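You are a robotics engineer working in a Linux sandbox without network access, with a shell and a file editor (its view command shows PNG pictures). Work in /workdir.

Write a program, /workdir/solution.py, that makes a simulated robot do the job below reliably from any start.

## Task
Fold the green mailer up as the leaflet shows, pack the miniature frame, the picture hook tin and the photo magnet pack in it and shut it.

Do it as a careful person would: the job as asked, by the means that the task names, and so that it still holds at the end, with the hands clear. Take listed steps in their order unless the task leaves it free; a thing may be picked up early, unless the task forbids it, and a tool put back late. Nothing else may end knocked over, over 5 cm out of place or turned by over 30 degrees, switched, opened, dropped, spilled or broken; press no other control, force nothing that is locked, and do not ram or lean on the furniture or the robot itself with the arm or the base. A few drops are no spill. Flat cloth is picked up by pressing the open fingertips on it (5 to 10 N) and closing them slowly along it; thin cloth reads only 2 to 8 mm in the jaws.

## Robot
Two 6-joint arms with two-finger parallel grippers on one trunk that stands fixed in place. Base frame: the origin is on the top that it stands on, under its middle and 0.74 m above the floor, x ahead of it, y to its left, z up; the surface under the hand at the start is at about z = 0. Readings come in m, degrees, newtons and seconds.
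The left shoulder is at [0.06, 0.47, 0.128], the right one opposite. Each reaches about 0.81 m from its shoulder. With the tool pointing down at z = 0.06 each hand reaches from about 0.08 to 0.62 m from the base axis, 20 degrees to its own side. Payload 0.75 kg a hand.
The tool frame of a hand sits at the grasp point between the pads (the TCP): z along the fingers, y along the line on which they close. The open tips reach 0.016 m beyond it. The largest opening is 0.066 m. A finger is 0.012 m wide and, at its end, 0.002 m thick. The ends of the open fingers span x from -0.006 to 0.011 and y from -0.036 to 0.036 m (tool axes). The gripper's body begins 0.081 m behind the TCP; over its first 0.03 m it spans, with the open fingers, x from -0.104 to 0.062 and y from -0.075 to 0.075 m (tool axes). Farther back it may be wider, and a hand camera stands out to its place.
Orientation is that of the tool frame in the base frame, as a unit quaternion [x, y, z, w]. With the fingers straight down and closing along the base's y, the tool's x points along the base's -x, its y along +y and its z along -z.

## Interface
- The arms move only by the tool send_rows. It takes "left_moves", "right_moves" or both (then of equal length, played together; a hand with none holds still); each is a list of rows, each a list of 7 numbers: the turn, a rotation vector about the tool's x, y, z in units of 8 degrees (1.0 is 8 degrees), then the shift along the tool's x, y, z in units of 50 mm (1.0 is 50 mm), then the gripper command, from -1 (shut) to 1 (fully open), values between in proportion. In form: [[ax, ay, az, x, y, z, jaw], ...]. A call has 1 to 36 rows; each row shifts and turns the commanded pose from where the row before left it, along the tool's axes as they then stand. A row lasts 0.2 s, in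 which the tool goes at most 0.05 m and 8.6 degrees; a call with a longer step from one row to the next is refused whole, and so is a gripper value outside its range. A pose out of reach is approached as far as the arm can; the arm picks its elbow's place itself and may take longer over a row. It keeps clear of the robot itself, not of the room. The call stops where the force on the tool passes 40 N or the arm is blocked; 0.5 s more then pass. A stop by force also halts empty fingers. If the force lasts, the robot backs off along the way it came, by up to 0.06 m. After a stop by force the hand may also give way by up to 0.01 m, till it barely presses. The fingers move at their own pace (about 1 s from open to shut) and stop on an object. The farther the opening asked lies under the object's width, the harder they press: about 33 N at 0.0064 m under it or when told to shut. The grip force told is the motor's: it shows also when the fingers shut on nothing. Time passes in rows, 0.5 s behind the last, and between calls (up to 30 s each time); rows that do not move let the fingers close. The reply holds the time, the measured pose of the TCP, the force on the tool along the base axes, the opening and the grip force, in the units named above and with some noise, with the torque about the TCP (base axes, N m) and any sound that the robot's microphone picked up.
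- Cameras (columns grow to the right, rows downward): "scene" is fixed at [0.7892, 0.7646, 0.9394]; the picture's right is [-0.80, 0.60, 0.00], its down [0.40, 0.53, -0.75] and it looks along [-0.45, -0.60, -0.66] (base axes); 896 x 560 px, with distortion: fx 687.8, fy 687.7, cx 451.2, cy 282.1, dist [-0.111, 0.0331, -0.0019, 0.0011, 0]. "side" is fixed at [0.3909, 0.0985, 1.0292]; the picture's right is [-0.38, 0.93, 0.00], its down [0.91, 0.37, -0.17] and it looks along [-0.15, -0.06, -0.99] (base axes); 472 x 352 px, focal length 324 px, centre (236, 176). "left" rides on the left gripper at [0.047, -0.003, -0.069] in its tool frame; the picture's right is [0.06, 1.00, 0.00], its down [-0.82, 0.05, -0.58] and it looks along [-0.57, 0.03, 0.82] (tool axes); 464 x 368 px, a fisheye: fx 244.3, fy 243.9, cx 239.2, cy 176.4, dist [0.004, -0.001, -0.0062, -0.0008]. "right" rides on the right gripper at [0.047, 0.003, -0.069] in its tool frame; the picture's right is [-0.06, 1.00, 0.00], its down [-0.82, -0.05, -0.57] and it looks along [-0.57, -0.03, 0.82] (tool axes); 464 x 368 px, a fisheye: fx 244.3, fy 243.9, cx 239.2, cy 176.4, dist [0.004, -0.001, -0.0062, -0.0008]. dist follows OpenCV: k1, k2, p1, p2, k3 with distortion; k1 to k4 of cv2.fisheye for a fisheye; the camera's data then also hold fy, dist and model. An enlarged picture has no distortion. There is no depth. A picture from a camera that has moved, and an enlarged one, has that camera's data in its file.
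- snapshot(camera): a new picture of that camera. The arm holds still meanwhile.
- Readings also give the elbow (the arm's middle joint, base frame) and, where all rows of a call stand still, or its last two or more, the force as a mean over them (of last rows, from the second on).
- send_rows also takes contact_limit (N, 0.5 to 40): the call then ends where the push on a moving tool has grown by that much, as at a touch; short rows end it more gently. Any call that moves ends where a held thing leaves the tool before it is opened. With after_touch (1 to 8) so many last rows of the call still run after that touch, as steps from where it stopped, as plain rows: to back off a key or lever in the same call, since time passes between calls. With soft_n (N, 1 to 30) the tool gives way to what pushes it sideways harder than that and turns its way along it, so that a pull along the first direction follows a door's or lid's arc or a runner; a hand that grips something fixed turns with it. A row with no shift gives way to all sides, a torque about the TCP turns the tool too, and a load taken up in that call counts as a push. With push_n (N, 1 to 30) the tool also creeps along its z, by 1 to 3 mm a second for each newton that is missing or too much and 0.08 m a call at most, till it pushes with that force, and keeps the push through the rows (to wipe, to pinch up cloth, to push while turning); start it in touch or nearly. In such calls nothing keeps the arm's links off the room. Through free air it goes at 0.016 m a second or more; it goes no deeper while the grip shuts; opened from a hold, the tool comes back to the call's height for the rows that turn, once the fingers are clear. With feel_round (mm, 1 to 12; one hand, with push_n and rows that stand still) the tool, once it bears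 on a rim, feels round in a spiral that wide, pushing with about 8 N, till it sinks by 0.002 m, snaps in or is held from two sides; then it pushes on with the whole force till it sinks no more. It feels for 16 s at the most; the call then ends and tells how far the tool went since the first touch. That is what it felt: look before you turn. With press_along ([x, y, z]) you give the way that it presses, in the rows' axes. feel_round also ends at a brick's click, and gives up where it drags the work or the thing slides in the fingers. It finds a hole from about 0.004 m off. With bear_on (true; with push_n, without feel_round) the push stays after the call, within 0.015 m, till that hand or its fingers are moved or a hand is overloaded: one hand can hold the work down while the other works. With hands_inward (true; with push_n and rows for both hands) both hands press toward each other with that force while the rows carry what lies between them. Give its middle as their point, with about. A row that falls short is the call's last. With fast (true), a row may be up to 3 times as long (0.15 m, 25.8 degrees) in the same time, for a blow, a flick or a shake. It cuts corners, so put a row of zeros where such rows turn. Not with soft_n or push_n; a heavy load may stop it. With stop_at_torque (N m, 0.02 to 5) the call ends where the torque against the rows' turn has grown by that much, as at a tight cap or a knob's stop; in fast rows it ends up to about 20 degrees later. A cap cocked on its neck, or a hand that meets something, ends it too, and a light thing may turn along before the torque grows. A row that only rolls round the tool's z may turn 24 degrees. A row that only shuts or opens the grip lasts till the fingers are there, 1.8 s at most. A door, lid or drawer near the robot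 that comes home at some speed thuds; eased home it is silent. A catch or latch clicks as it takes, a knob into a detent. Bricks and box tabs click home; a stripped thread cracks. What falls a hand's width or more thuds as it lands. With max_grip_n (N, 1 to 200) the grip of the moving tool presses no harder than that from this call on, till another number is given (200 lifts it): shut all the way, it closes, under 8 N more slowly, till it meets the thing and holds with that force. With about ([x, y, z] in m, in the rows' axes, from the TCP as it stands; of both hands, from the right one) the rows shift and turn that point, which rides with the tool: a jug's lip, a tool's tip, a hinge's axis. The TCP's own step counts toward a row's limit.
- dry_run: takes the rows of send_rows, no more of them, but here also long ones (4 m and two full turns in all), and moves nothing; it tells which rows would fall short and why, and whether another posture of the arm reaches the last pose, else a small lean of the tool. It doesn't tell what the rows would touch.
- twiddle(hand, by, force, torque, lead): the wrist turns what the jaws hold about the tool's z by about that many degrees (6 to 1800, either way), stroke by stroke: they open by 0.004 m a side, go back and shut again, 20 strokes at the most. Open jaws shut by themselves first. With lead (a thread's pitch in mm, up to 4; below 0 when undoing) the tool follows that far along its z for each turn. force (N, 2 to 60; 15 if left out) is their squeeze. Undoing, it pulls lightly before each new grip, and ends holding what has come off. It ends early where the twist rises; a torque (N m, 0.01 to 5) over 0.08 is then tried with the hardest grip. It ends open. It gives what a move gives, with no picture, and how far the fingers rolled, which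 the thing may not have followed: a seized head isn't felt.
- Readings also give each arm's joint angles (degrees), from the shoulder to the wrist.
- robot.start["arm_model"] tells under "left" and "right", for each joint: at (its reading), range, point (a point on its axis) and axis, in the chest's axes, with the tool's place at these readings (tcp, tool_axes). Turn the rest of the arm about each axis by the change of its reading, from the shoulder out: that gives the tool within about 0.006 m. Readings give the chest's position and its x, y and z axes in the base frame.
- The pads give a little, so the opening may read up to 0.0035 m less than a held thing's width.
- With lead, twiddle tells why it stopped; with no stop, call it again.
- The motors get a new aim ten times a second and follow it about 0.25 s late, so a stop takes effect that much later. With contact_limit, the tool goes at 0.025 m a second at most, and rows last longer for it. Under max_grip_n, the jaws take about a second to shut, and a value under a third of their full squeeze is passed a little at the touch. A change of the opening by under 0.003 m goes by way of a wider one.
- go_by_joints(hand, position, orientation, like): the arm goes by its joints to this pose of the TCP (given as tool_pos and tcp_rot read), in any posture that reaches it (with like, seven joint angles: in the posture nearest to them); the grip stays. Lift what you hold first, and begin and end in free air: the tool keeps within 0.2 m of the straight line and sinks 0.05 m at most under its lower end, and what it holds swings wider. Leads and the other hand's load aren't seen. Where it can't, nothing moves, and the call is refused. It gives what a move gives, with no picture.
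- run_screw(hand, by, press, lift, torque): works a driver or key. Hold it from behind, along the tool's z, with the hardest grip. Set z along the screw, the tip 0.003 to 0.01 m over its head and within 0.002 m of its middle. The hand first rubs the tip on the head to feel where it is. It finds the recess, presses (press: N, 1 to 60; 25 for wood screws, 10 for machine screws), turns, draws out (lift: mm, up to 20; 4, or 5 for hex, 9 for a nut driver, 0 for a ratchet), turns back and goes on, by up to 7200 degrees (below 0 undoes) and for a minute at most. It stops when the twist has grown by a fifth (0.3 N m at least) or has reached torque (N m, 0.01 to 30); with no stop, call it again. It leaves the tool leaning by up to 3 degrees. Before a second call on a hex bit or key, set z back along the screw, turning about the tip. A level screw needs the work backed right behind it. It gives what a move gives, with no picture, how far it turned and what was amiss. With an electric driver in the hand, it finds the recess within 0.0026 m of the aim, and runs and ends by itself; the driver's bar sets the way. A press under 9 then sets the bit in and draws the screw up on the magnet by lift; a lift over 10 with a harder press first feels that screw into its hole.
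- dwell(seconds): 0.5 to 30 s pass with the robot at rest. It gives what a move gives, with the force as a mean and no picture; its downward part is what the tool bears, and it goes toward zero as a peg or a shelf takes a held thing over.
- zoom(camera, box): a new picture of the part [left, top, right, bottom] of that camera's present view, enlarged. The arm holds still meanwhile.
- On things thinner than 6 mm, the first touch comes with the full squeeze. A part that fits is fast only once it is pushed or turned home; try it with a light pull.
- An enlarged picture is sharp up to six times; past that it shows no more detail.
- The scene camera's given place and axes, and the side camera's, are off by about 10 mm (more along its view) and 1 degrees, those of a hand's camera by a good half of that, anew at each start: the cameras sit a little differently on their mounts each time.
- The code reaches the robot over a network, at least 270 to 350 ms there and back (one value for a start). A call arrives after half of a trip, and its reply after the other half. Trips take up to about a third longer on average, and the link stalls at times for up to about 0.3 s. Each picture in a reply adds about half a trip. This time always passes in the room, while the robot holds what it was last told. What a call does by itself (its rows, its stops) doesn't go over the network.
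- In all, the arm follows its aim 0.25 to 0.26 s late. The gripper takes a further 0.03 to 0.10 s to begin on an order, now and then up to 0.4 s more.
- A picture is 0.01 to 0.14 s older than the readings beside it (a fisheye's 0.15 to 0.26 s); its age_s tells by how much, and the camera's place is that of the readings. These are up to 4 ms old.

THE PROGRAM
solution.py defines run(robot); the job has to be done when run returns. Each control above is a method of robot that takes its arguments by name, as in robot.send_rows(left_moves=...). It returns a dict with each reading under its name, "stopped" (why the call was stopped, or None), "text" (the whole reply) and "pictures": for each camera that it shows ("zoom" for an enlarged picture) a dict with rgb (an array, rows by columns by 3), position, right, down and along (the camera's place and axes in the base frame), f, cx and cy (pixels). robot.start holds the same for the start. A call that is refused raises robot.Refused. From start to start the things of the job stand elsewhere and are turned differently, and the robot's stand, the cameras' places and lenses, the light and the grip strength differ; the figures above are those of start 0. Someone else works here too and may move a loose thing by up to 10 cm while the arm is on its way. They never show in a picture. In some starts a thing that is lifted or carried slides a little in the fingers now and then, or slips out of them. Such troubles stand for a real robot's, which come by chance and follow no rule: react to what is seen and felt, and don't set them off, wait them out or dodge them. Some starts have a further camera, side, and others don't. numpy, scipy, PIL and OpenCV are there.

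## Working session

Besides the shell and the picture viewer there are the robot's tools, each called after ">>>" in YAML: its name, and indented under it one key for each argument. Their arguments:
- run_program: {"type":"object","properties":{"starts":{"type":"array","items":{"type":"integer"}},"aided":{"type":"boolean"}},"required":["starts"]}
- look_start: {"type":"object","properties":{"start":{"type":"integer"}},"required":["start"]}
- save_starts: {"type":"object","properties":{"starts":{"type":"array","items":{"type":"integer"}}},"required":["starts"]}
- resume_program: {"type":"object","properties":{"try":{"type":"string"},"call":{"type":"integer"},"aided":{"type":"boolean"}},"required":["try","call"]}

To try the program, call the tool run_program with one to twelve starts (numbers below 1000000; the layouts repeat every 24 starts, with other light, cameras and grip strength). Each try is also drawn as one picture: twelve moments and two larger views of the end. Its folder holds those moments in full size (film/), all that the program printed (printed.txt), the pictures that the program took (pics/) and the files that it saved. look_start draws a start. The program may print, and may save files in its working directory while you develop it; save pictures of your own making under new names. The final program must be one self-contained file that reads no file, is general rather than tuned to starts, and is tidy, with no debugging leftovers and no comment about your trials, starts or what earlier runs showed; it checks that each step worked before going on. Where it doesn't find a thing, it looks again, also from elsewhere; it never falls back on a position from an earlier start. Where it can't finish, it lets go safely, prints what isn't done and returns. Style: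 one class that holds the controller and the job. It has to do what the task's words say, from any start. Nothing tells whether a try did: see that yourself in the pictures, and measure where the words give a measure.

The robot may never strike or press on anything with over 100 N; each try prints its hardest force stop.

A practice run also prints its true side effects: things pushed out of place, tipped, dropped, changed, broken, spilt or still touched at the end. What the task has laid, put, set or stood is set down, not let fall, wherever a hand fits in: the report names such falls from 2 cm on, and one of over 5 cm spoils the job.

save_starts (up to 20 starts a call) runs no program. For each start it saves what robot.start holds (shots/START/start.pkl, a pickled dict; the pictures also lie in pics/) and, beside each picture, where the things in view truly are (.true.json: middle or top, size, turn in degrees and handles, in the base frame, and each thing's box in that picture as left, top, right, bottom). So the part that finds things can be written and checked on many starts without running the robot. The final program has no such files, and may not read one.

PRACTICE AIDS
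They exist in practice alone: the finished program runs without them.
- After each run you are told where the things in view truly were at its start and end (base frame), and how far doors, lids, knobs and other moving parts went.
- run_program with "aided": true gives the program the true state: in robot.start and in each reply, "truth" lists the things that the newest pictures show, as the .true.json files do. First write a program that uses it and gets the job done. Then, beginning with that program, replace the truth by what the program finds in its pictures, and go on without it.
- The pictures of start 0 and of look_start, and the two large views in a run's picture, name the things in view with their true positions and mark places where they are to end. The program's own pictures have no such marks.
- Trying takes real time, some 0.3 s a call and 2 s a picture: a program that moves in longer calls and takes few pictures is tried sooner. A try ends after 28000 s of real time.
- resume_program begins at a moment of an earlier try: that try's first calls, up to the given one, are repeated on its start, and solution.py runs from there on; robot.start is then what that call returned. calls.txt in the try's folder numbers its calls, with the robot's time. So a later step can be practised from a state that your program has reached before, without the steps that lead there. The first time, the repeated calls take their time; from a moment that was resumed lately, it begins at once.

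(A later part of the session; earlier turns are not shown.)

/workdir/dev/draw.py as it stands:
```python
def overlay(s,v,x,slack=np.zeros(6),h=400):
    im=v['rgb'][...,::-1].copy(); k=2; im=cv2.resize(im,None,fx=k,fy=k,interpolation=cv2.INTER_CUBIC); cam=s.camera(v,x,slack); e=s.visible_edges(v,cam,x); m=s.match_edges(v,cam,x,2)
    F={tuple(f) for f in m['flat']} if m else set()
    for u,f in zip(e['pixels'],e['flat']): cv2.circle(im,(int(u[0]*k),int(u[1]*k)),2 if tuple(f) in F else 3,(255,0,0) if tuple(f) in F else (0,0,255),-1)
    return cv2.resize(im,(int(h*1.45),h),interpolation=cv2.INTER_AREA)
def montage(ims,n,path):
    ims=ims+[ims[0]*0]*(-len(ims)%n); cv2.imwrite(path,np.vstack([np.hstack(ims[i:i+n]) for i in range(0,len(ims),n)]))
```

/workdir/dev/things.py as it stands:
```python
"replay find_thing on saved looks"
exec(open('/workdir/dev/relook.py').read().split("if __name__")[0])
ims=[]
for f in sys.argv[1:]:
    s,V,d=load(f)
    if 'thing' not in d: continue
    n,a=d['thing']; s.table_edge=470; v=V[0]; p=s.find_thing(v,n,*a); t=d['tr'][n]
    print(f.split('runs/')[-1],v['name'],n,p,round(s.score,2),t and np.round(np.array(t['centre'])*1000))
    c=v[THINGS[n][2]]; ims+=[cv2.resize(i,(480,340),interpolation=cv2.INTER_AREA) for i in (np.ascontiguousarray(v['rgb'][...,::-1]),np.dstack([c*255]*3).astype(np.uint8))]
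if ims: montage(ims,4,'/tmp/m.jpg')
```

```bash
cd /workdir; grep CAL runs/076_start{2,6,21,22}/log.txt | cut -c1-260; sed -n '/^== 6/,$p' runs/076_start2/log.txt | cut -c1-170 | head -60 | grep -v "clear_hands\|park"; echo; for d in runs/076_start*; do sed -n '/^== 4/,/^== 5/p' $d/log.txt | grep -E "fold_ear:128[37]" | head -2 | cut -d' ' -f4-| tr '\n' '|' | cut -c1-200; echo; done
```

```text
runs/076_start2/log.txt:CAL err [ 4.8 -2.5 -0.1] edge 446.0 L [-0.1 -0.7  0.6  1.5 -3.  -0.2 -0.6 -1.4 -6.3 -0.8 -0.3  0. ] R [-0.8 -0.4  0.1  0.   0.1 -0.2 -0.2 -0.2  3.8 -0.  -0.4 -0. ]
runs/076_start6/log.txt:CAL err [ 0.6 -0.6  0.5] edge 440.0 L [-0.7 -0.7  0.4  1.6 -0.1  1.6  2.2  0.9 -0.8  0.3 -0.5 -0.1] R [ 0.2 -0.4  0.1 -0.4 -0.4 -1.8 -2.7  0.1 -1.9 -0.1 -0.2 -0.1]
runs/076_start21/log.txt:CAL err [-0.5 -0.  -0.2] edge 420 L [ 0.3 -0.5  0.6 -0.8 -0.9 -1.9  8.5  0.1 -4.8 -0.  -0.2  0.1] R [ 0.2 -0.4  0.3 -0.5 -0.3  1.3  3.7 -3.2 -2.8  0.1 -0.2  0.1]
runs/076_start22/log.txt:CAL err [-2.  -3.2 -0.4] edge 438.0 L [-0.4 -0.5  0.4  1.8  0.  -0.1 -2.3 -1.7  1.6 -0.9 -0.6  0. ] R [ 0.7 -0.1  0.2 -3.5  0.9 -0.3 -3.4  1.7  0.1  0.3 -0.5 -0. ]
== 6 folding in the right ears
L285 carry:1445 sr 199/33/140 err [ 4.4 -2.5 -0.8] slack [1.0]  
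 m286 carry:1449 L[18,213,7] e[-2,-1,0] F[6,-10,-2] w8.4 box[273,6,0]
L288 carry:1453 sr 227/32/125 err [ 5.3 -2.4 -0.3] slack [0.9]  box[273,7,0]
L291 fold_ears:1351 sr 273/78/145 err [ 6.9 -5.2 -0.1] slack [2.7] F:156(86) 
 m292 fold_ear:1280 R[-10,-181,38] e[3,-1,-2] F[-5,-2,1] w65.7 box[273,8,0]
 m293 fold_ear:1282 R[21,-152,23] e[-2,-2,-1] F[-5,-3,2] w65.7 
 m294 fold_ear:1283 R[-50,-118,22] e[1,-1,-1] F[5,4,-5] w35.7 box[274,10,0]
 m295 fold_ear:1285 R[-14,-157,27] e[4,1,-1] F[4,4,-6] w65.7 fe-=-14 box[274,9,0]
 m296 fold_ear:1286 R[52,-158,28] e[-2,-1,2] F[-6,-2,2] w65.7 
 m297 fold_ear:1287 R[18,-116,18] e[2,-1,-3] F[6,2,-5] w65.7 fe-=14 box[274,10,0]
 m298 fold_ear:1293 R[-34,-69,38] e[8,-6,-6] F[-3,-13,2] w65.4 fe-=115 box[265,14,-7]
 m299 fold_ear:1295 R[50,-63,38] e[-7,0,-6] F[-11,-11,1] w0.0 fe-=83 F=84 box[307,19,12] tilt2
 m300 fold_ear:1298 R[45,-177,60] e[-2,3,0] F[7,4,-4] w66.0 fe-=36 B=86 box[279,11,2] tilt1
L302 check_fold:1309 sr 283/56/150 err [ 1.4 -2.   0.2] slack [1.8] F:166(83) fe-:-86(36) 
  TEXT right hand out of reach, approached as far as the arm can: row 14 (row 14: the arm can't take that pose from this posture; short by 0.006 m 
 m303 fold_ear:1280 R[-250,-211,71] e[0,0,0] F[0,1,1] w66.0 box[278,10,2] tilt1
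  TEXT right hand out of reach, approached as far as the arm can: row 1 (row 1: joint 4, 6 at its end (1 is at the shoulder); short by 0.025 m and 
 m304 fold_ear:1282 R[-238,-209,66] e[0,0,0] F[-2,-3,3] w66.0 
TROUBLE RuntimeError('the right arm cannot reach a pose') ['<lambda>:1812', 'fold_ears:1353', 'fold_in:1772', '<lambda>:1353', 'fold_ear:1283', 'move:832', 'check_reach:7
L312 attempt:1797 slr 373/56/172 err [ 6.  -1.7 -0. ] slack [0.2, 0.6] fe-:-44(36) 
 m313 clamp:1338 L[14,96,112] e[0,6,-3] F[-4,7,-1] w30.0 
L316 clamp:1339 slr 308/44/194 err [ 5.4 -1.2  0.1] slack [2.1, 0.6] F:90(83) 
 m317 clamp:1340 L[17,91,84] e[3,1,0] F[1,0,4] w30.0 
 m318 clamp:1341 L[12,89,82] e[-2,-1,-2] F[1,-2,1] w30.0 
 m319 clamp:1342 L[14,88,25] e[0,-2,3] F[1,0,4] w30.0 
 m320 clamp:1343 L[15,89,24] e[1,-1,2] F[-1,2,6] w8.4 box[278,9,1]
 m321 clamp:1344 L[15,89,24] e[1,-1,2] F[3,-5,13] w8.4 
L323 carry:1445 sr 252/49/178 err [ 4.9 -2.5 -0.4] slack [0.6] F:90(83) fe-:-5(36) 
L326 fold_ears:1351 sr 316/62/152 err [ 6.3 -3.8 -0.8] slack [1.0] F:119(83) fe-:-2(36) 
 m327 fold_ear:1280 R[60,-181,40] e[4,-1,0] F[-5,-3,2] w66.0 
 m328 fold_ear:1282 R[62,-148,25] e[-2,2,1] F[-4,-3,3] w66.0 
 m329 fold_ear:1283 R[-14,-120,21] e[-2,-3,-2] F[5,4,-6] w36.0 fe-=50
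 m330 fold_ear:1285 R[31,-160,26] e[1,-2,-2] F[5,5,-5] w66.0 fe-=36 box[284,9,4]
 m331 fold_ear:1286 R[99,-158,27] e[0,-1,1] F[-5,-2,2] w66.0 
 m332 fold_ear:1287 R[49,-113,20] e[-3,2,-1] F[7,5,-5] w66.0 fe-=50 box[283,9,3]
 m333 fold_ear:1293 R[50,-78,38] e[17,-15,-6] F[-6,-16,3] w66.0 box[292,12,7] tilt1
 m334 fold_ear:1295 R[70,-76,39] e[13,-13,-5] F[-7,-14,3] w2.4 fe-=7 F=86 box[285,14,4] tilt1
 m335 fold_ear:1298 R[45,-179,60] e[-1,1,0] F[6,4,-5] w66.0 fe-=29 box[274,11,-2]
L337 check_fold:1309 sr 375/27/140 err [ 6.2 -2.8 -0.4] slack [0.8] F:140(86) fe-:-6(29) box[275,11,-2]
 m338 fold_ear:1280 R[30,-181,40] e[0,-1,0] F[-4,-2,2] w66.0 box[275,11,-1]
 m339 fold_ear:1282 R[50,-150,23] e[1,0,-1] F[-6,-4,3] w66.0 
 m340 fold_ear:1283 R[-27,-116,21] e[0,1,-2] F[6,5,-4] w35.7 fe-=42
 m341 fold_ear:1285 R[14,-157,28] e[1,1,0] F[5,4,-6] w65.7 fe-=29 box[278,11,0]
 m342 fold_ear:1286 R[82,-158,28] e[-1,-1,2] F[-5,-3,2] w65.7 
 m343 fold_ear:1287 R[36,-114,19] e[-3,1,-2] F[7,4,-5] w65.7 fe-=42
 m344 fold_ear:1293 R[8,-66,40] e[2,-3,-4] F[-5,-11,2] w65.4 fe-=142 box[278,10,1] tilt1
 m345 fold_ear:1295 R[50,-61,41] e[-6,2,-3] F[-7,-5,2] w0.0 fe-=153 box[281,10,2]
 m346 fold_ear:1298 R[46,-178,58] e[-1,2,-2] F[6,5,-5] w66.0 fe-=84 F=83 box[282,10,3]
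L348 check_fold:1309 sr 266/79/157 err [ 1.6 -3.   0.2] slack [1.8] F:154(83) fe-:-31(84) 
 m349 fold_ear:1280 R[-2,-181,41] e[1,-1,1] F[-5,-2,1] w66.0 
 m350 fold_ear:1282 R[28,-150,23] e[-1,0,-1] F[-5,-3,2] w66.0 
 m351 fold_ear:1283 R[-46,-117,22] e[0,0,-1] F[6,4,-6] w36.0 w-=-2
 m352 fold_ear:1285 R[-10,-158,27] e[1,0,-1] F[5,3,-5] w66.0 
 m353 fold_ear:1286 R[61,-157,26] e[0,0,0] F[-7,-2,3] w66.0 
 m354 fold_ear:1287 R[18,-114,19] e[-3,1,-2] F[6,3,-5] w66.0 box[282,10,2]

L[7,120,20] e[5,3,-3] F[5,-6,-6] w35.7 F=88 fe+=55 box[275,-115,2]|L[65,116,20] e[0,1,-1] F[8,-5,-5] w65.5 fe+=57|

L[7,120,21] e[5,3,-2] F[6,-6,-6] w36.5 F=88 fe+=54|L[67,117,19] e[2,2,-2] F[8,-6,-5] w65.9 fe+=54|

L[12,119,20] e[9,2,-3] F[6,-6,-6] w36.5 fe+=49 F=88|L[68,111,18] e[2,-4,-3] F[7,-5,-5] w65.8 fe+=58|

L[9,120,21] e[6,3,-2] F[7,-5,-5] w36.5 fe+=50|L[66,118,19] e[1,3,-2] F[8,-6,-5] w65.8 fe+=48|

L[7,122,20] e[4,5,-3] F[7,-6,-5] w36.5 fe+=54|L[65,117,20] e[0,2,-1] F[8,-5,-5] w65.8 fe+=56|

L[8,121,19] e[6,4,-4] F[7,-5,-6] w36.0 fe+=51|L[65,117,19] e[0,2,-2] F[7,-5,-5] w65.7 fe+=52|

L[10,121,23] e[7,4,0] F[6,-5,-5] w36.2 fe+=49 F=88 box[280,-117,2]|L[66,113,19] e[1,-2,-2] F[8,-6,-6] w65.8 fe+=56|


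L[8,121,20] e[6,4,-3] F[6,-6,-5] w36.0 F=88 fe+=53 box[277,-115,1]|L[65,118,18] e[0,3,-3] F[8,-6,-6] w65.9 fe+=53|

L[8,119,23] e[6,2,0] F[7,-5,-6] w36.3 fe+=53 F=90 box[278,-124,1]|L[69,117,17] e[4,2,-4] F[8,-6,-6] w65.7 fe+=49|

L[8,120,20] e[6,3,-3] F[5,-7,-6] w36.5 fe+=55|L[60,114,20] e[-5,-1,-1] F[7,-6,-5] w65.9 fe+=62|

L[9,121,18] e[7,4,-5] F[7,-6,-6] w36.5 fe+=48|L[66,116,18] e[1,1,-3] F[8,-5,-6] w65.7 fe+=52|
```

```bash
cd /workdir; sed -n '/^== 1/,$p' runs/076_start21/log.txt | cut -c1-190 | grep -v "clear_hands\|park" | head -48; echo; sed -n '/^== 8/,$p' runs/076_start22/log.txt | cut -c1-150 | grep -v "clear_hands\|park\|^L" | head -40
```

```text
== 1 creasing the front wall
L70 slide:1016 slr 252/10/80 err [-0.6 -0.1 -0.2] slack [0.1, 0.5]  
 m71 slide:1026 L[-89,-58,112] e[-1,-4,-8] F[1,-8,-1] w0.0 | R[3,59,115] e[-4,5,-5] F[2,6,-1] w0.0 
L74 slide:1027 slr 453/15/143 err [-0.7 -1.  -0.2] slack [0.7, 2.0]  
 m75 slide:1028 L[-89,-55,18] e[-2,-1,2] F[1,2,2] w0.0 | R[6,54,16] e[-2,0,0] F[1,-2,4] w0.0 
 m76 slide:1029 L[-89,-57,6] e[-2,-3,0] F[0,-4,16] w0.0 | R[8,58,5] e[0,3,-1] F[-1,1,17] w0.0 box[137,-66,-171]
L79 slide:1031 slr 230/21/202 err [-0.4 -0.1 -0.1] slack [1.2, 0.6]  
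 m80 slide:1042 L[-21,-64,6] e[-25,-2,0] F[-8,-15,17] w0.0 | R[-67,60,5] e[7,1,0] F[10,10,14] w0.0 box[153,-73,-152]
L83 slide:1031 slr 226/15/159 err [ 0.1 -0.7 -0.8] slack [1.1, 0.6]  box[153,-73,-151]
  STOP slide:1042 stopped in row 2 (right hand): the force on the tool passed its limit at 40 N (the readings are from after the
 m84 slide:1042 L[-27,-66,7] e[0,0,0] F[2,4,0] w0.0 | R[-41,64,6] e[0,0,0] F[-9,-5,0] w0.0 box[154,-75,-149]
L87 slide:1031 slr 236/17/166 err [-0.  -0.1  0.2] slack [1.3, 0.5]  box[154,-75,-150]
  STOP slide:1042 stopped in row 5 (right hand): the force on the tool passed its limit at 40 N (the readings are from after the
 m88 slide:1042 L[-18,-58,7] e[0,0,0] F[0,4,2] w0.0 | R[-54,57,6] e[0,0,0] F[-6,-5,2] w0.0 box[158,-77,-146]
L91 slide:1031 slr 248/15/155 err [-0.4  0.2  0.2] slack [1.3, 0.7]  
  STOP slide:1042 stopped in row 3 (right hand): the force on the tool passed its limit at 40 N (the readings are from after the
 m92 slide:1042 L[-14,-55,7] e[0,0,0] F[4,8,0] w0.9 | R[-58,52,5] e[0,0,0] F[-6,-4,0] w0.0 box[160,-77,-143]
L95 slide:1031 slr 267/17/165 err [-0.3 -0.4 -0.7] slack [1.1, 0.5]  
  STOP slide:1042 stopped in row 4 (right hand): the force on the tool passed its limit at 40 N (the readings are from after the
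 m96 slide:1042 L[-7,-49,7] e[0,0,0] F[4,5,3] w0.0 | R[-63,44,6] e[0,0,0] F[-4,-2,0] w0.0 box[161,-78,-142]
L99 slide:1031 slr 276/20/172 err [0.  0.1 0. ] slack [1.3, 0.7]  box[161,-77,-142]
  STOP slide:1042 stopped in row 4 (left hand): the force on the tool passed its limit at 40 N (the readings are from after the 
 m100 slide:1042 L[9,-31,7] e[0,0,0] F[3,6,6] w0.0 | R[-67,47,6] e[0,0,0] F[-2,0,1] w0.0 box[161,-82,-141]
 m101 slide:1044 L[-39,-44,124] e[-9,-4,-3] F[0,0,-4] w0.0 | R[-45,63,123] e[1,-5,-2] F[-1,0,-5] w0.0 box[160,-76,-141]
L104 slide:1046 slr 444/22/197 err [ 0.5 -0.5 -0.5] slack [0.3, 0.3]  
TROUBLE RuntimeError('the mailer did not slide into place') ['<lambda>:1807', 'fold_in:1772', 'crease_front:1128', 'turn_round:1011', 'slide:1048']
L116 attempt:1797 slr 288/24/93 err [-0.3  0.3 -0.7] slack [0.3, 0.7]  
L119 slide:1016 slr 287/29/91 err [-0.3  0.4 -0.7] slack [0.3, 0.7]  
 m120 slide:1026 L[-112,-25,113] e[-4,-2,-7] F[-3,-8,-2] w0.0 | R[30,28,114] e[2,4,-6] F[6,4,-2] w0.0 
L123 slide:1027 slr 468/22/148 err [ 0.2 -0.5 -0.6] slack [1.3, 1.7]  
 m124 slide:1028 L[-109,-23,17] e[-1,0,1] F[1,2,3] w0.0 | R[27,25,18] e[-1,1,2] F[-2,-1,3] w0.0 
 m125 slide:1029 L[-110,-26,6] e[-2,-2,0] F[-1,-5,14] w0.0 | R[29,27,5] e[1,3,-1] F[1,1,17] w0.0 box[160,-77,-141]
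L128 slide:1031 slr 236/27/190 err [ 0.4  0.6 -0.5] slack [1.6, 0.7]  
  STOP slide:1042 stopped in row 6 (left hand): the force on the tool passed its limit at 40 N (the readings are from after the 
 m129 slide:1042 L[-91,-65,6] e[0,0,0] F[2,-3,3] w0.0 | R[-2,47,6] e[0,0,0] F[-5,-2,0] w0.0 box[174,-72,-130]
L132 slide:1031 slr 39/153/663 err [47.9  1.3 54.9] slack [0.4, 1.2] F:15(0) B:23(-0) fe+:-25(0) o+:-40(0) box[175,-72,-131]
TROUBLE RuntimeError('the mailer was lost from sight') ['<lambda>:1807', 'fold_in:1772', 'crease_front:1128', 'turn_round:1011', 'slide:1031', 'look:630']
L144 attempt:1797 slr 30/227/337 err [44.1 -2.4 73.2] slack [0.3, 0.1] F:-20(0) fe+:-22(0) 
TROUBLE RuntimeError('the mailer was lost from sight') ['look:630']
L154 attempt:1797 slr 40/265/305 err [ 85.3 -11.3  65.1] slack [0.5, 0.5] F:-8(0) tuck:37(0) o+:-44(0) w-:40(0) 
TROUBLE RuntimeError('the mailer was lost from sight') ['look:630']
FAILED RuntimeError(RuntimeError('the mailer was lost from sight')) ['attempt:1803']

== 8 packing the miniature frame
 m332 let_go:1438 R[14,-96,7] e[0,-6,-5] F[0,0,6] w25.9 box[286,16,2]
 m333 let_go:1439 R[13,-91,84] e[-1,-1,-4] F[0,1,-5] w26.3 i-=97 box[286,15,1]
 m334 let_go:1441 R[48,-220,155] e[0,0,5] F[6,7,2] w26.3 
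T339 scene miniature frame None 0.42 False
 m340 go_round:1497 L[-17,316,228] e[-2,-2,-2] F[5,-5,2] w65.9 
T341 left miniature frame None 0.42 False
 m342 go_round:1497 L[-137,232,228] e[0,1,-2] F[-1,6,-3] w65.9 
T343 left miniature frame None 0.42 False
 m344 go_round:1497 L[61,415,234] e[4,-1,4] F[-6,0,-4] w65.9 
T345 left miniature frame None 0.42 False
TROUBLE RuntimeError('the miniature frame was not found') ['<lambda>:1814', 'pack:1525', 'locate:1514']
T360 scene miniature frame [-40. 536. 176.] 0.43 ('err', array([-69., 229.]), np.float64(80.0))
  TEXT left hand out of reach, approached as far as the arm can: row 16 (row 16: the arm would meet the robot's body; short by 0.012 m and 6.0 degr
 m361 go_round:1497 L[-187,498,151] e[0,0,0] F[1,1,2] w65.9 
T362 left miniature frame [-150.  447.   12.] 0.47 ('err', array([-179.,  140.]), np.float64(-84.0))
TROUBLE RuntimeError('the left arm cannot reach a pose') ['<lambda>:1814', 'pack:1525', 'locate:1507', 'go_round:1497', 'go:902', 'fly:887', 'move:832
T377 scene miniature frame [-40. 536. 176.] 0.42 ('err', array([-69., 229.]), np.float64(80.0))
 m378 go_round:1497 L[-304,536,109] e[4,4,-1] F[4,-2,-2] w65.9 
T379 left miniature frame [ 25. 454.  94.] 0.43 ('err', array([ -4., 147.]), np.float64(-2.0))
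TROUBLE RuntimeError('the left arm cannot reach a pose') ['<lambda>:1814', 'pack:1525', 'locate:1507', 'go_round:1497', 'go:902', 'fly:887', 'move:832
T394 scene miniature frame None 0.42 False
 m395 go_round:1497 L[-15,317,228] e[-2,-1,-2] F[-5,3,-4] w65.9 
T396 left miniature frame None 0.42 False
 m397 go_round:1497 L[-138,231,228] e[-2,0,-2] F[-1,6,-2] w65.9 
T398 left miniature frame None 0.42 False
 m399 go_round:1497 L[62,417,233] e[3,1,3] F[-6,0,-5] w65.9 
T400 left miniature frame None 0.42 False
TROUBLE RuntimeError('the miniature frame was not found') ['<lambda>:1814', 'pack:1525', 'locate:1514']
FAILED RuntimeError(RuntimeError('the miniature frame was not found')) ['attempt:1803']
```

```bash
cd /workdir; python3 dev/things.py runs/076_start22/look0339.pkl runs/076_start22/look0341.pkl runs/076_start22/look0343.pkl runs/076_start22/look0360.pkl; cp /tmp/m.jpg /tmp/m1.jpg; P=1 python3 dev/relook.py runs/076_start2/look0291.pkl runs/076_start2/look0302.pkl | cut -c1-200; sed -n '/^== 10/,/^== 11/p' runs/076_start4/log.txt | grep "^T" | cut -c1-130; for s in 4 8 11 22; do grep -B4 -A1 "STOP slide" runs/076_start$s/log.txt | cut -c1-150 | grep -v STOP; echo; done
```

```text
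076_start22/look0339.pkl scene miniature frame None 0.42 [ 29. 307.  13.]
076_start22/look0341.pkl left miniature frame None 0.42 [ 29. 307.  13.]
076_start22/look0343.pkl left miniature frame None 0.42 [ 29. 307.  13.]
076_start22/look0360.pkl scene miniature frame [-40. 536. 176.] 0.43 [ 29. 307.  13.]
076_start2/look0291.pkl fold_ears:1351 sr 273/78/146 [ 7.  -5.3 -0. ] F:159(86) o-:11(0) 2.8s
076_start2/look0302.pkl check_fold:1309 sr 281/58/149 [ 1.3 -2.2  0.3] F:167(83) fe-:-85(36) w-:-10(0) 3.5s
T420 scene photo magnet pack None 0.42 False
T423 left photo magnet pack [170. 308.  88.] 0.6 ('err', array([-4.,  2.]), np.float64(1.0))
T425 left photo magnet pack [169. 309.  90.] 0.7 ('err', array([-5.,  3.]), np.float64(3.0))
T429 left photo magnet pack None 0.42 False
TROUBLE RuntimeError('the photo magnet pack is no longer under the hand') ['<lambda>:1814', 'pack:1539']
T444 scene photo magnet pack None 0.42 False
T446 left photo magnet pack [118. 318.  84.] 0.56 ('err', array([-4.,  2.]), np.float64(0.0))
T448 left photo magnet pack [117. 319.  84.] 0.7 ('err', array([-5.,  3.]), np.float64(0.0))
T452 left photo magnet pack [118. 319.  82.] 0.73 ('err', array([-4.,  3.]), np.float64(-2.0))
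T468 left photo magnet pack [275.  11.   0.] 0.86 ('err', array([-3.3,  1. ]), np.float64(0.0))
L119 slide:1027 slr 545/7/76 err [-5.2 -0.4  0.2] slack [1.3, 2.1]  
 m120 slide:1028 L[12,83,17] e[2,1,1] F[1,-2,3] w0.0 | R[0,-110,18] e[0,0,2] F[2,0,3] w0.0 
 m121 slide:1029 L[10,84,6] e[0,2,0] F[-1,3,17] w0.0 | R[-2,-113,4] e[-2,-3,-2] F[-1,-1,14] w0.0 box[287,-135,1]
L124 slide:1031 slr 353/14/120 err [-5.3  0.   0.2] slack [1.4, 1.3]  
 m125 slide:1042 L[16,83,7] e[0,0,0] F[6,-12,2] w0.0 | R[3,-113,5] e[0,0,0] F[5,3,2] w0.0 box[291,-135,2]

L72 slide:1027 slr 549/2/128 err [ 1.9  0.7 -0.7] slack [1.2, 1.2]  
 m73 slide:1028 L[11,81,17] e[1,-1,1] F[1,0,3] w0.0 | R[1,-112,17] e[1,-2,1] F[-1,2,3] w0.0 
 m74 slide:1029 L[9,85,7] e[-1,3,1] F[-4,5,17] w0.0 | R[0,-113,5] e[0,-3,-1] F[-2,-4,18] w0.0 
L77 slide:1031 slr 299/17/191 err [ 1.7  0.6 -0.7] slack [1.6, 0.8]  
 m78 slide:1042 L[23,77,8] e[0,0,0] F[4,-5,1] w0.0 | R[14,-115,5] e[0,0,0] F[3,3,1] w0.0 box[197,-71,-7]

L206 slide:1027 slr 514/57/141 err [ 4.9 -1.7  0.8] slack [0.5, 0.3]  
 m207 slide:1028 L[-14,138,15] e[1,3,-1] F[1,-1,3] w0.0 | R[-14,-133,17] e[1,2,1] F[2,-1,3] w0.0 
 m208 slide:1029 L[-15,140,5] e[0,5,-1] F[-5,11,15] w0.0 | R[-18,-139,4] e[-3,-4,-2] F[-6,-3,20] w0.0 
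L211 slide:1031 slr 405/63/144 err [ 4.3 -1.1  0.8] slack [1.3, 1.3]  
 m212 slide:1042 L[-20,152,8] e[0,0,0] F[-4,6,2] w0.0 | R[-9,-127,7] e[0,0,0] F[1,0,2] w0.2 box[277,-122,0]

L72 slide:1027 slr 506/15/105 err [-2.1 -3.3 -0.4] slack [0.8, 1.3]  
 m73 slide:1028 L[13,82,16] e[3,0,0] F[0,-1,3] w0.0 | R[3,-112,17] e[3,-2,1] F[2,0,3] w0.0 
 m74 slide:1029 L[11,86,5] e[1,4,-1] F[0,5,19] w0.0 | R[-1,-114,6] e[-1,-4,0] F[1,-1,16] w0.0 
L77 slide:1031 slr 320/17/99 err [-2.  -3.2 -0.4] slack [0.3, 0.4]  
 m78 slide:1042 L[12,72,6] e[0,0,0] F[2,-7,1] w0.0 | R[-5,-126,7] e[0,0,0] F[-6,-6,1] w0.0 box[278,-9,14]
```

View /tmp/m1.jpg

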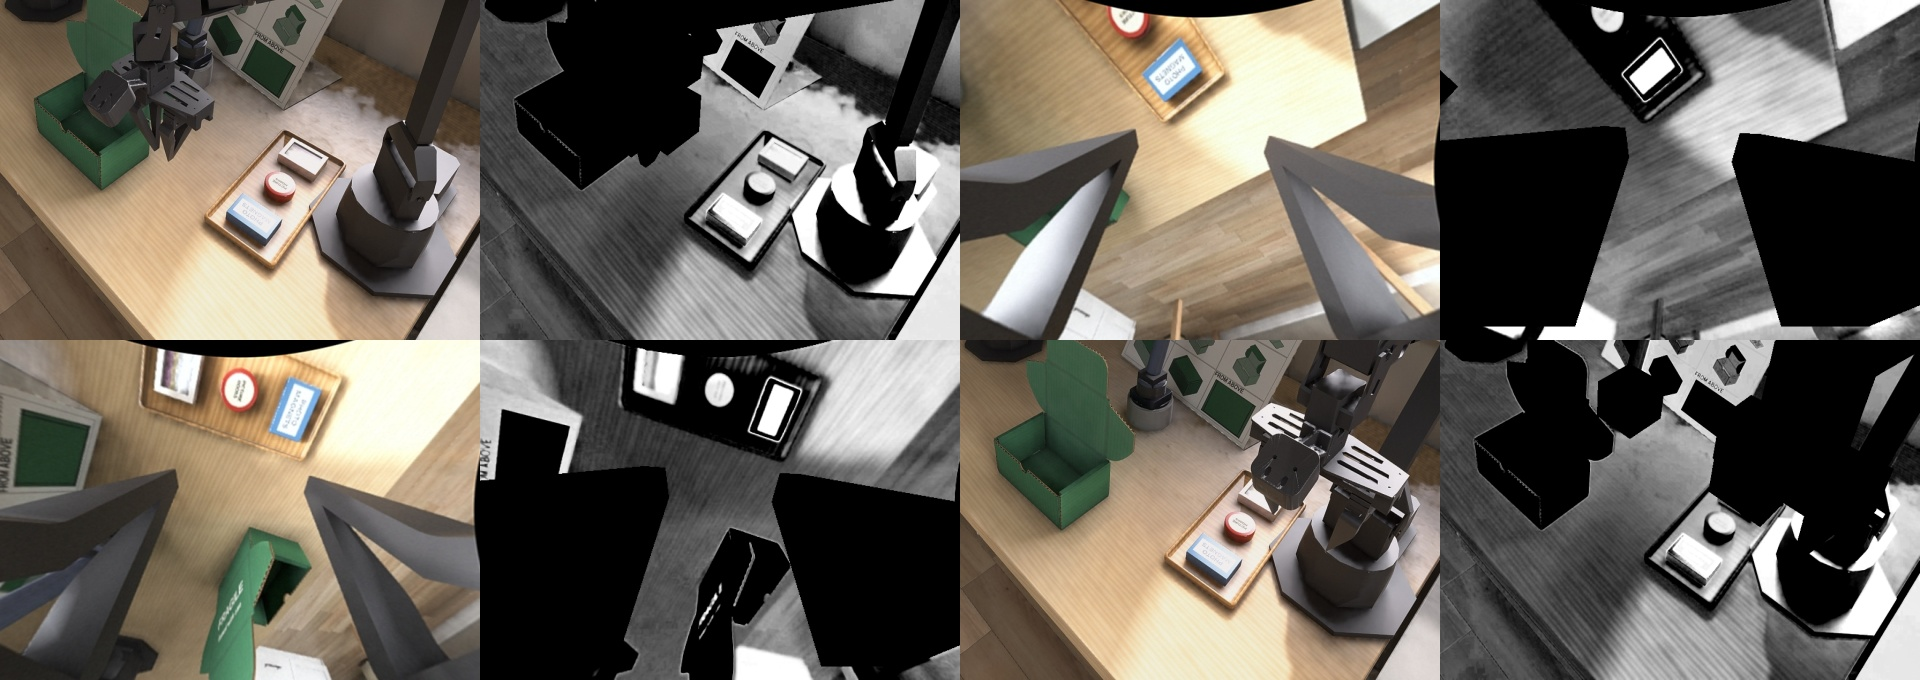

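View /tmp/m.jpg

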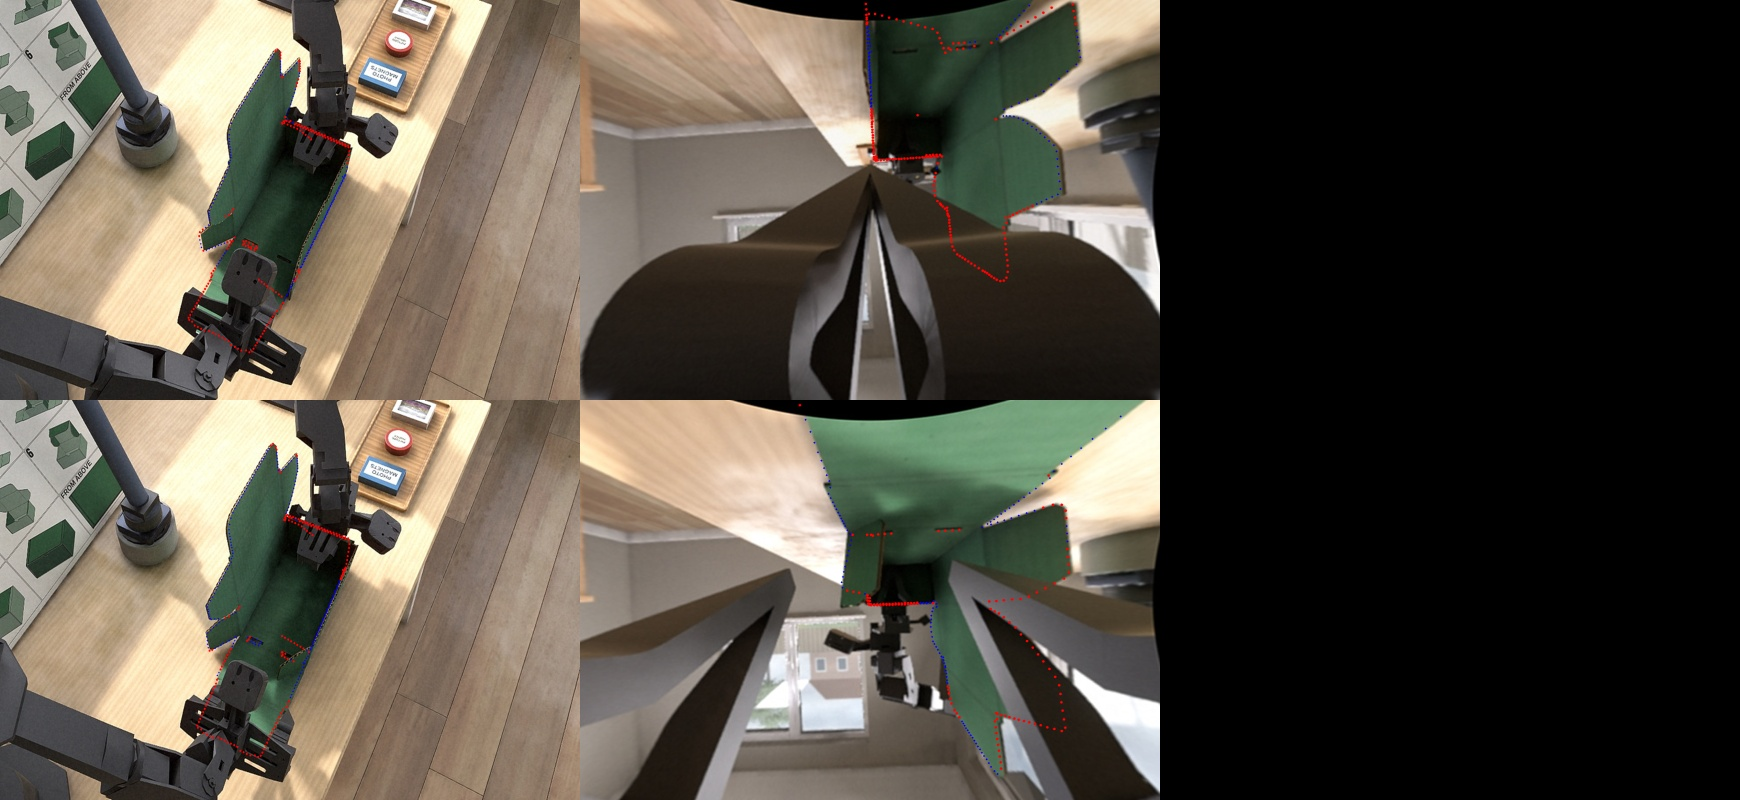

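```bash
cd /workdir; sed -n '/^== 13/,$p' runs/076_start6/log.txt | cut -c1-170 | grep -v "clear_hands\|park" | head -40; echo;  for d in runs/076_start*; do grep "lead_tuck_in:1706" $d/log.txt | grep -v STOP | head -5| sed -E 's/.* e(\[[^]]*\]).* w[0-9.]+/\1/' | tr '\n' '|' | cut -c1-260; echo; done; grep -n "^L.*fold_ears\|^L.*carry" runs/076_start6/log.txt | cut -c1-140
```

```text
== 13 shutting the lid
L665 free_box:1465 slr 334/20/107 err [ 0.2 -0.9  0.1] slack [0.4, 0.0]  
 m667 shut:1735 L[-96,156,104] e[4,6,-6] F[-3,-7,-2] w0.0 
L670 shut:1736 slr 343/30/148 err [ 0.1 -0.5  0. ] slack [1.5, 0.1]  
 m671 shut:1737 L[-70,-5,61] e[2,0,3] F[-1,7,1] w0.0 
 m672 shut:1738 L[-60,-12,60] e[-2,-2,2] F[-1,7,2] w0.0 box[288,19,2]
L675 shut:1739 slr 262/33/209 err [-1.  -0.4 -0.3] slack [2.0, 0.1] lid:-1(-0) tuck:56(53?) 
 m676 lead_tuck_in:1698 R[-81,-37,247] e[0,-2,-8] F[-3,-8,-4] w65.9 
 m677 lead_tuck_in:1699 R[-74,-21,218] e[0,1,0] F[1,1,4] w65.9 
 m678 lead_tuck_in:1706 R[0,-14,168] e[-1,1,6] F[-3,-4,4] w65.9 B=91 lid=14 tuck=86
 m679 lead_tuck_in:1706 R[24,-16,124] e[5,0,8] F[-4,-6,3] w65.0 lid=43 tuck=94 box[289,20,2]
L682 lead_tuck_in:1710 slr 231/19/104 err [ 1.8 -0.9 -0.3] slack [2.0, 0.7] F:81(89) lid:43(44) tuck:93(94) 
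 m683 lead_tuck_in:1706 R[24,-17,114] e[8,-2,8] F[-5,-8,0] w59.2 lid=52 tuck=98
 m684 lead_tuck_in:1706 R[20,-15,109] e[9,-2,9] F[-5,-8,3] w56.0 lid=55 tuck=103 box[284,21,1]
 m685 lead_tuck_in:1706 R[23,-12,104] e[8,1,24] F[-8,-11,14] w59.8 F=91 tuck=106
TROUBLE RuntimeError('the flap of the lid slipped from under the finger') ['shut:1745', 'lead_tuck_in:1708']
L697 attempt:1797 slr 263/18/103 err [-0.8 -1.4 -0.1] slack [0.3, 0.3]  
 m699 shut:1735 L[-97,160,102] e[3,10,-8] F[-1,-4,1] w0.0 
L702 shut:1736 slr 301/19/120 err [-0.6 -0.9 -0.3] slack [1.7, 0.1]  
 m703 shut:1737 L[-72,-7,60] e[0,-2,2] F[-1,6,2] w0.0 
 m704 shut:1738 L[-59,-11,59] e[-1,-1,1] F[-2,7,2] w0.0 
L707 shut:1739 slr 268/34/136 err [-0.7 -1.  -0.1] slack [2.7, 0.1] lid:30(31) tuck:61(61?) 
 m708 push_lid_back:1684 R[91,-16,198] e[1,-1,-5] F[-9,-10,-4] w0.0 
 m709 push_lid_back:1685 R[57,-18,191] e[1,-3,0] F[-8,-9,-5] w0.0 lid=8 tuck=59 box[287,14,-2]
 m710 push_lid_back:1686 R[58,-18,255] e[2,-3,2] F[-8,-10,-6] w0.0 
L713 push_lid_back:1687 slr 389/43/213 err [ 0.2 -0.8  0. ] slack [2.1, 1.3] lid:10(8) tuck:61(59) 
 m714 lead_tuck_in:1698 R[-49,-35,240] e[-4,0,-4] F[3,11,4] w65.6 
 m715 lead_tuck_in:1699 R[-37,-23,206] e[2,-1,-1] F[0,1,4] w65.6 
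 m716 lead_tuck_in:1706 R[1,-14,166] e[-1,1,4] F[-4,-7,0] w65.6 lid=28 tuck=69
 m717 lead_tuck_in:1706 R[22,-16,121] e[4,0,4] F[-3,-7,1] w64.3 lid=46 tuck=94
L720 lead_tuck_in:1710 slr 260/32/110 err [-0.3 -1.9  0.1] slack [2.5, 0.2] lid:45(46) tuck:92(94) 
 m721 lead_tuck_in:1706 R[20,-16,116] e[7,0,6] F[-5,-9,0] w58.9 lid=48 tuck=105 box[286,14,-2]
 m722 lead_tuck_in:1706 R[20,-16,109] e[8,-1,7] F[-4,-8,0] w59.2 lid=51 tuck=110 box[285,14,-2]
 m723 lead_tuck_in:1706 R[22,-14,90] e[6,1,8] F[-7,-9,2] w56.3 lid=64 tuck=116 box[285,15,-2]
  STOP shut:1748 stopped in row 4 (right hand): the held thing left the tool; the commanded pose is now the measured one
 m724 shut:1748 R[28,-13,95] e[0,0,0] F[-7,-7,-1] w53.1 lid=68 tuck=106 box[286,15,-2]
 m725 shut:1748 R[31,-13,86] e[0,2,2] F[1,0,10] w53.1 lid=76 tuck=102
 m726 shut:1749 R[37,-13,77] e[-4,2,5] F[-2,-3,21] w65.9 F=83 lid=91 tuck=88 box[286,16,-2]
 m728 shut:1751 R[39,-15,84] e[0,0,-6] F[0,1,-5] w65.9 box[287,16,-2]
 m729 shut:1752 R[38,-165,170] e[0,0,-4] F[6,7,1] w65.9 | L[-89,137,124] e[0,0,-5] F[2,-6,-2] w0.0 

[-1,2,4] B=91 lid=16 tuck=88 box[270,20,3]|[6,1,8] lid=44 tuck=94 box[271,20,3]|[8,-1,8] lid=49 tuck=104 box[270,20,3]|[8,0,8] lid=52 tuck=111 box[267,21,3]|[8,-1,9] lid=66|

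[-2,3,4] B=91 lid=16 tuck=86|[4,1,6] lid=46 tuck=92 box[279,13,0]|[7,0,6] lid=51 tuck=100 box[278,13,-1]|[10,-1,7] lid=53 tuck=104 box[277,13,-1]|[9,0,8] lid=66 tuck=109 box[277,14,-1]|

[0,4,9] B=91 lid=15 tuck=83|[6,2,9] lid=44 tuck=95 box[276,9,3]|[8,0,8] lid=51 tuck=102 box[273,8,2]|[10,0,9] lid=54 tuck=104 box[270,8,2]|[9,-1,10] lid=65 tuck=108 box[270,9,2]|

[-1,2,5] B=91 lid=16 tuck=86|[5,1,8] lid=44 tuck=94 box[277,7,5]|[6,0,7] lid=51 tuck=101 box[276,7,5]|[7,-1,8] lid=54 tuck=107 box[274,7,5]|[7,-1,9] F=87 lid=67 box[273,8,5]|

[-1,2,2] i-=97 B=91 lid=16 tuck=88 box[274,20,2]|[6,0,5] lid=45 tuck=94 box[275,21,2]|[10,-1,5] lid=51 tuck=99|[11,-1,6] lid=55 tuck=105 box[271,21,3]|[0,0,0] tuck=107|


[-2,1,4] B=91 lid=14 tuck=88|[4,1,9] lid=42 tuck=95 box[271,12,3]|[7,-1,7] lid=50 tuck=102|[9,-1,8] lid=52 tuck=106 box[269,12,2]|[9,0,9] lid=66 tuck=108 box[267,13,2]|



[-1,3,7] B=91 lid=15 tuck=85 box[281,12,2]|[7,2,9] lid=46 tuck=91 box[282,12,2]|[10,1,9] lid=52 tuck=97 box[279,12,1]|[11,0,10] lid=55 tuck=106 box[278,12,1]|[12,0,11] lid=67 tuck=107 box[277,12,1]|

[-1,1,6] B=91 lid=14 tuck=86|[5,0,8] lid=43 tuck=94 box[289,20,2]|[8,-2,8] lid=52 tuck=98|[9,-2,9] lid=55 tuck=103 box[284,21,1]|[8,1,24] F=91 tuck=106|

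[-1,2,5] B=91 lid=15 tuck=87|[5,2,7] lid=44 tuck=93 box[273,11,2]|[7,1,7] lid=50 tuck=102 box[272,11,2]|[9,1,8] lid=54 tuck=104 box[268,12,1]|[9,1,10] lid=66 tuck=106 box[267,12,1]|

198:L278 fold_ears:1351 sl 345/29/114 err [ 0.1 -0.8  0.2] slack [1.5]  
251:L333 carry:1445 sr 243/20/119 err [-1.   0.6  0.8] slack [1.1]  
253:L336 carry:1453 sr 255/31/109 err [0.4 0.4 0.6] slack [1.0]  box[281,5,-1]
256:L340 fold_ears:1351 sr 272/53/123 err [ 1.7 -1.5  0.5] slack [1.6] F:146(85) box[281,7,-1]
294:L386 carry:1445 sr 379/22/102 err [ 1.8  0.8 -0.1] slack [0.4] F:177(83) fe-:-71(50) 
295:L389 fold_ears:1351 sr 290/48/134 err [ 1.8 -0.4 -0.2] slack [1.3] F:171(83) fe-:-34(50) 
315:L414 carry:1445 sr 380/26/104 err [ 1.4  0.5 -0.3] slack [0.5] F:175(83) fe-:-77(50) 
316:L417 fold_ears:1351 sr 285/54/138 err [ 1.5 -0.5 -0.4] slack [1.1] F:172(83) fe-:-37(50) 
336:L442 carry:1445 sr 370/33/104 err [ 0.6  0.8 -0.3] slack [0.6] F:123(83) fe-:-4(50) 
337:L445 fold_ears:1351 sr 300/48/126 err [ 0.7 -0.5 -0.6] slack [1.0] F:124(83) fe-:-3(50) 
361:L471 carry:1445 sr 204/48/91 err [0.4 0.9 0.6] slack [0.3]  box[296,11,3]
489:L614 carry:1445 sl 255/8/92 err [-1.4 -1.5  0. ] slack [1.0]  
512:L643 carry:1445 sr 73/0/72 err [-0.7  0.1  0.4] slack [0.0]  
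```

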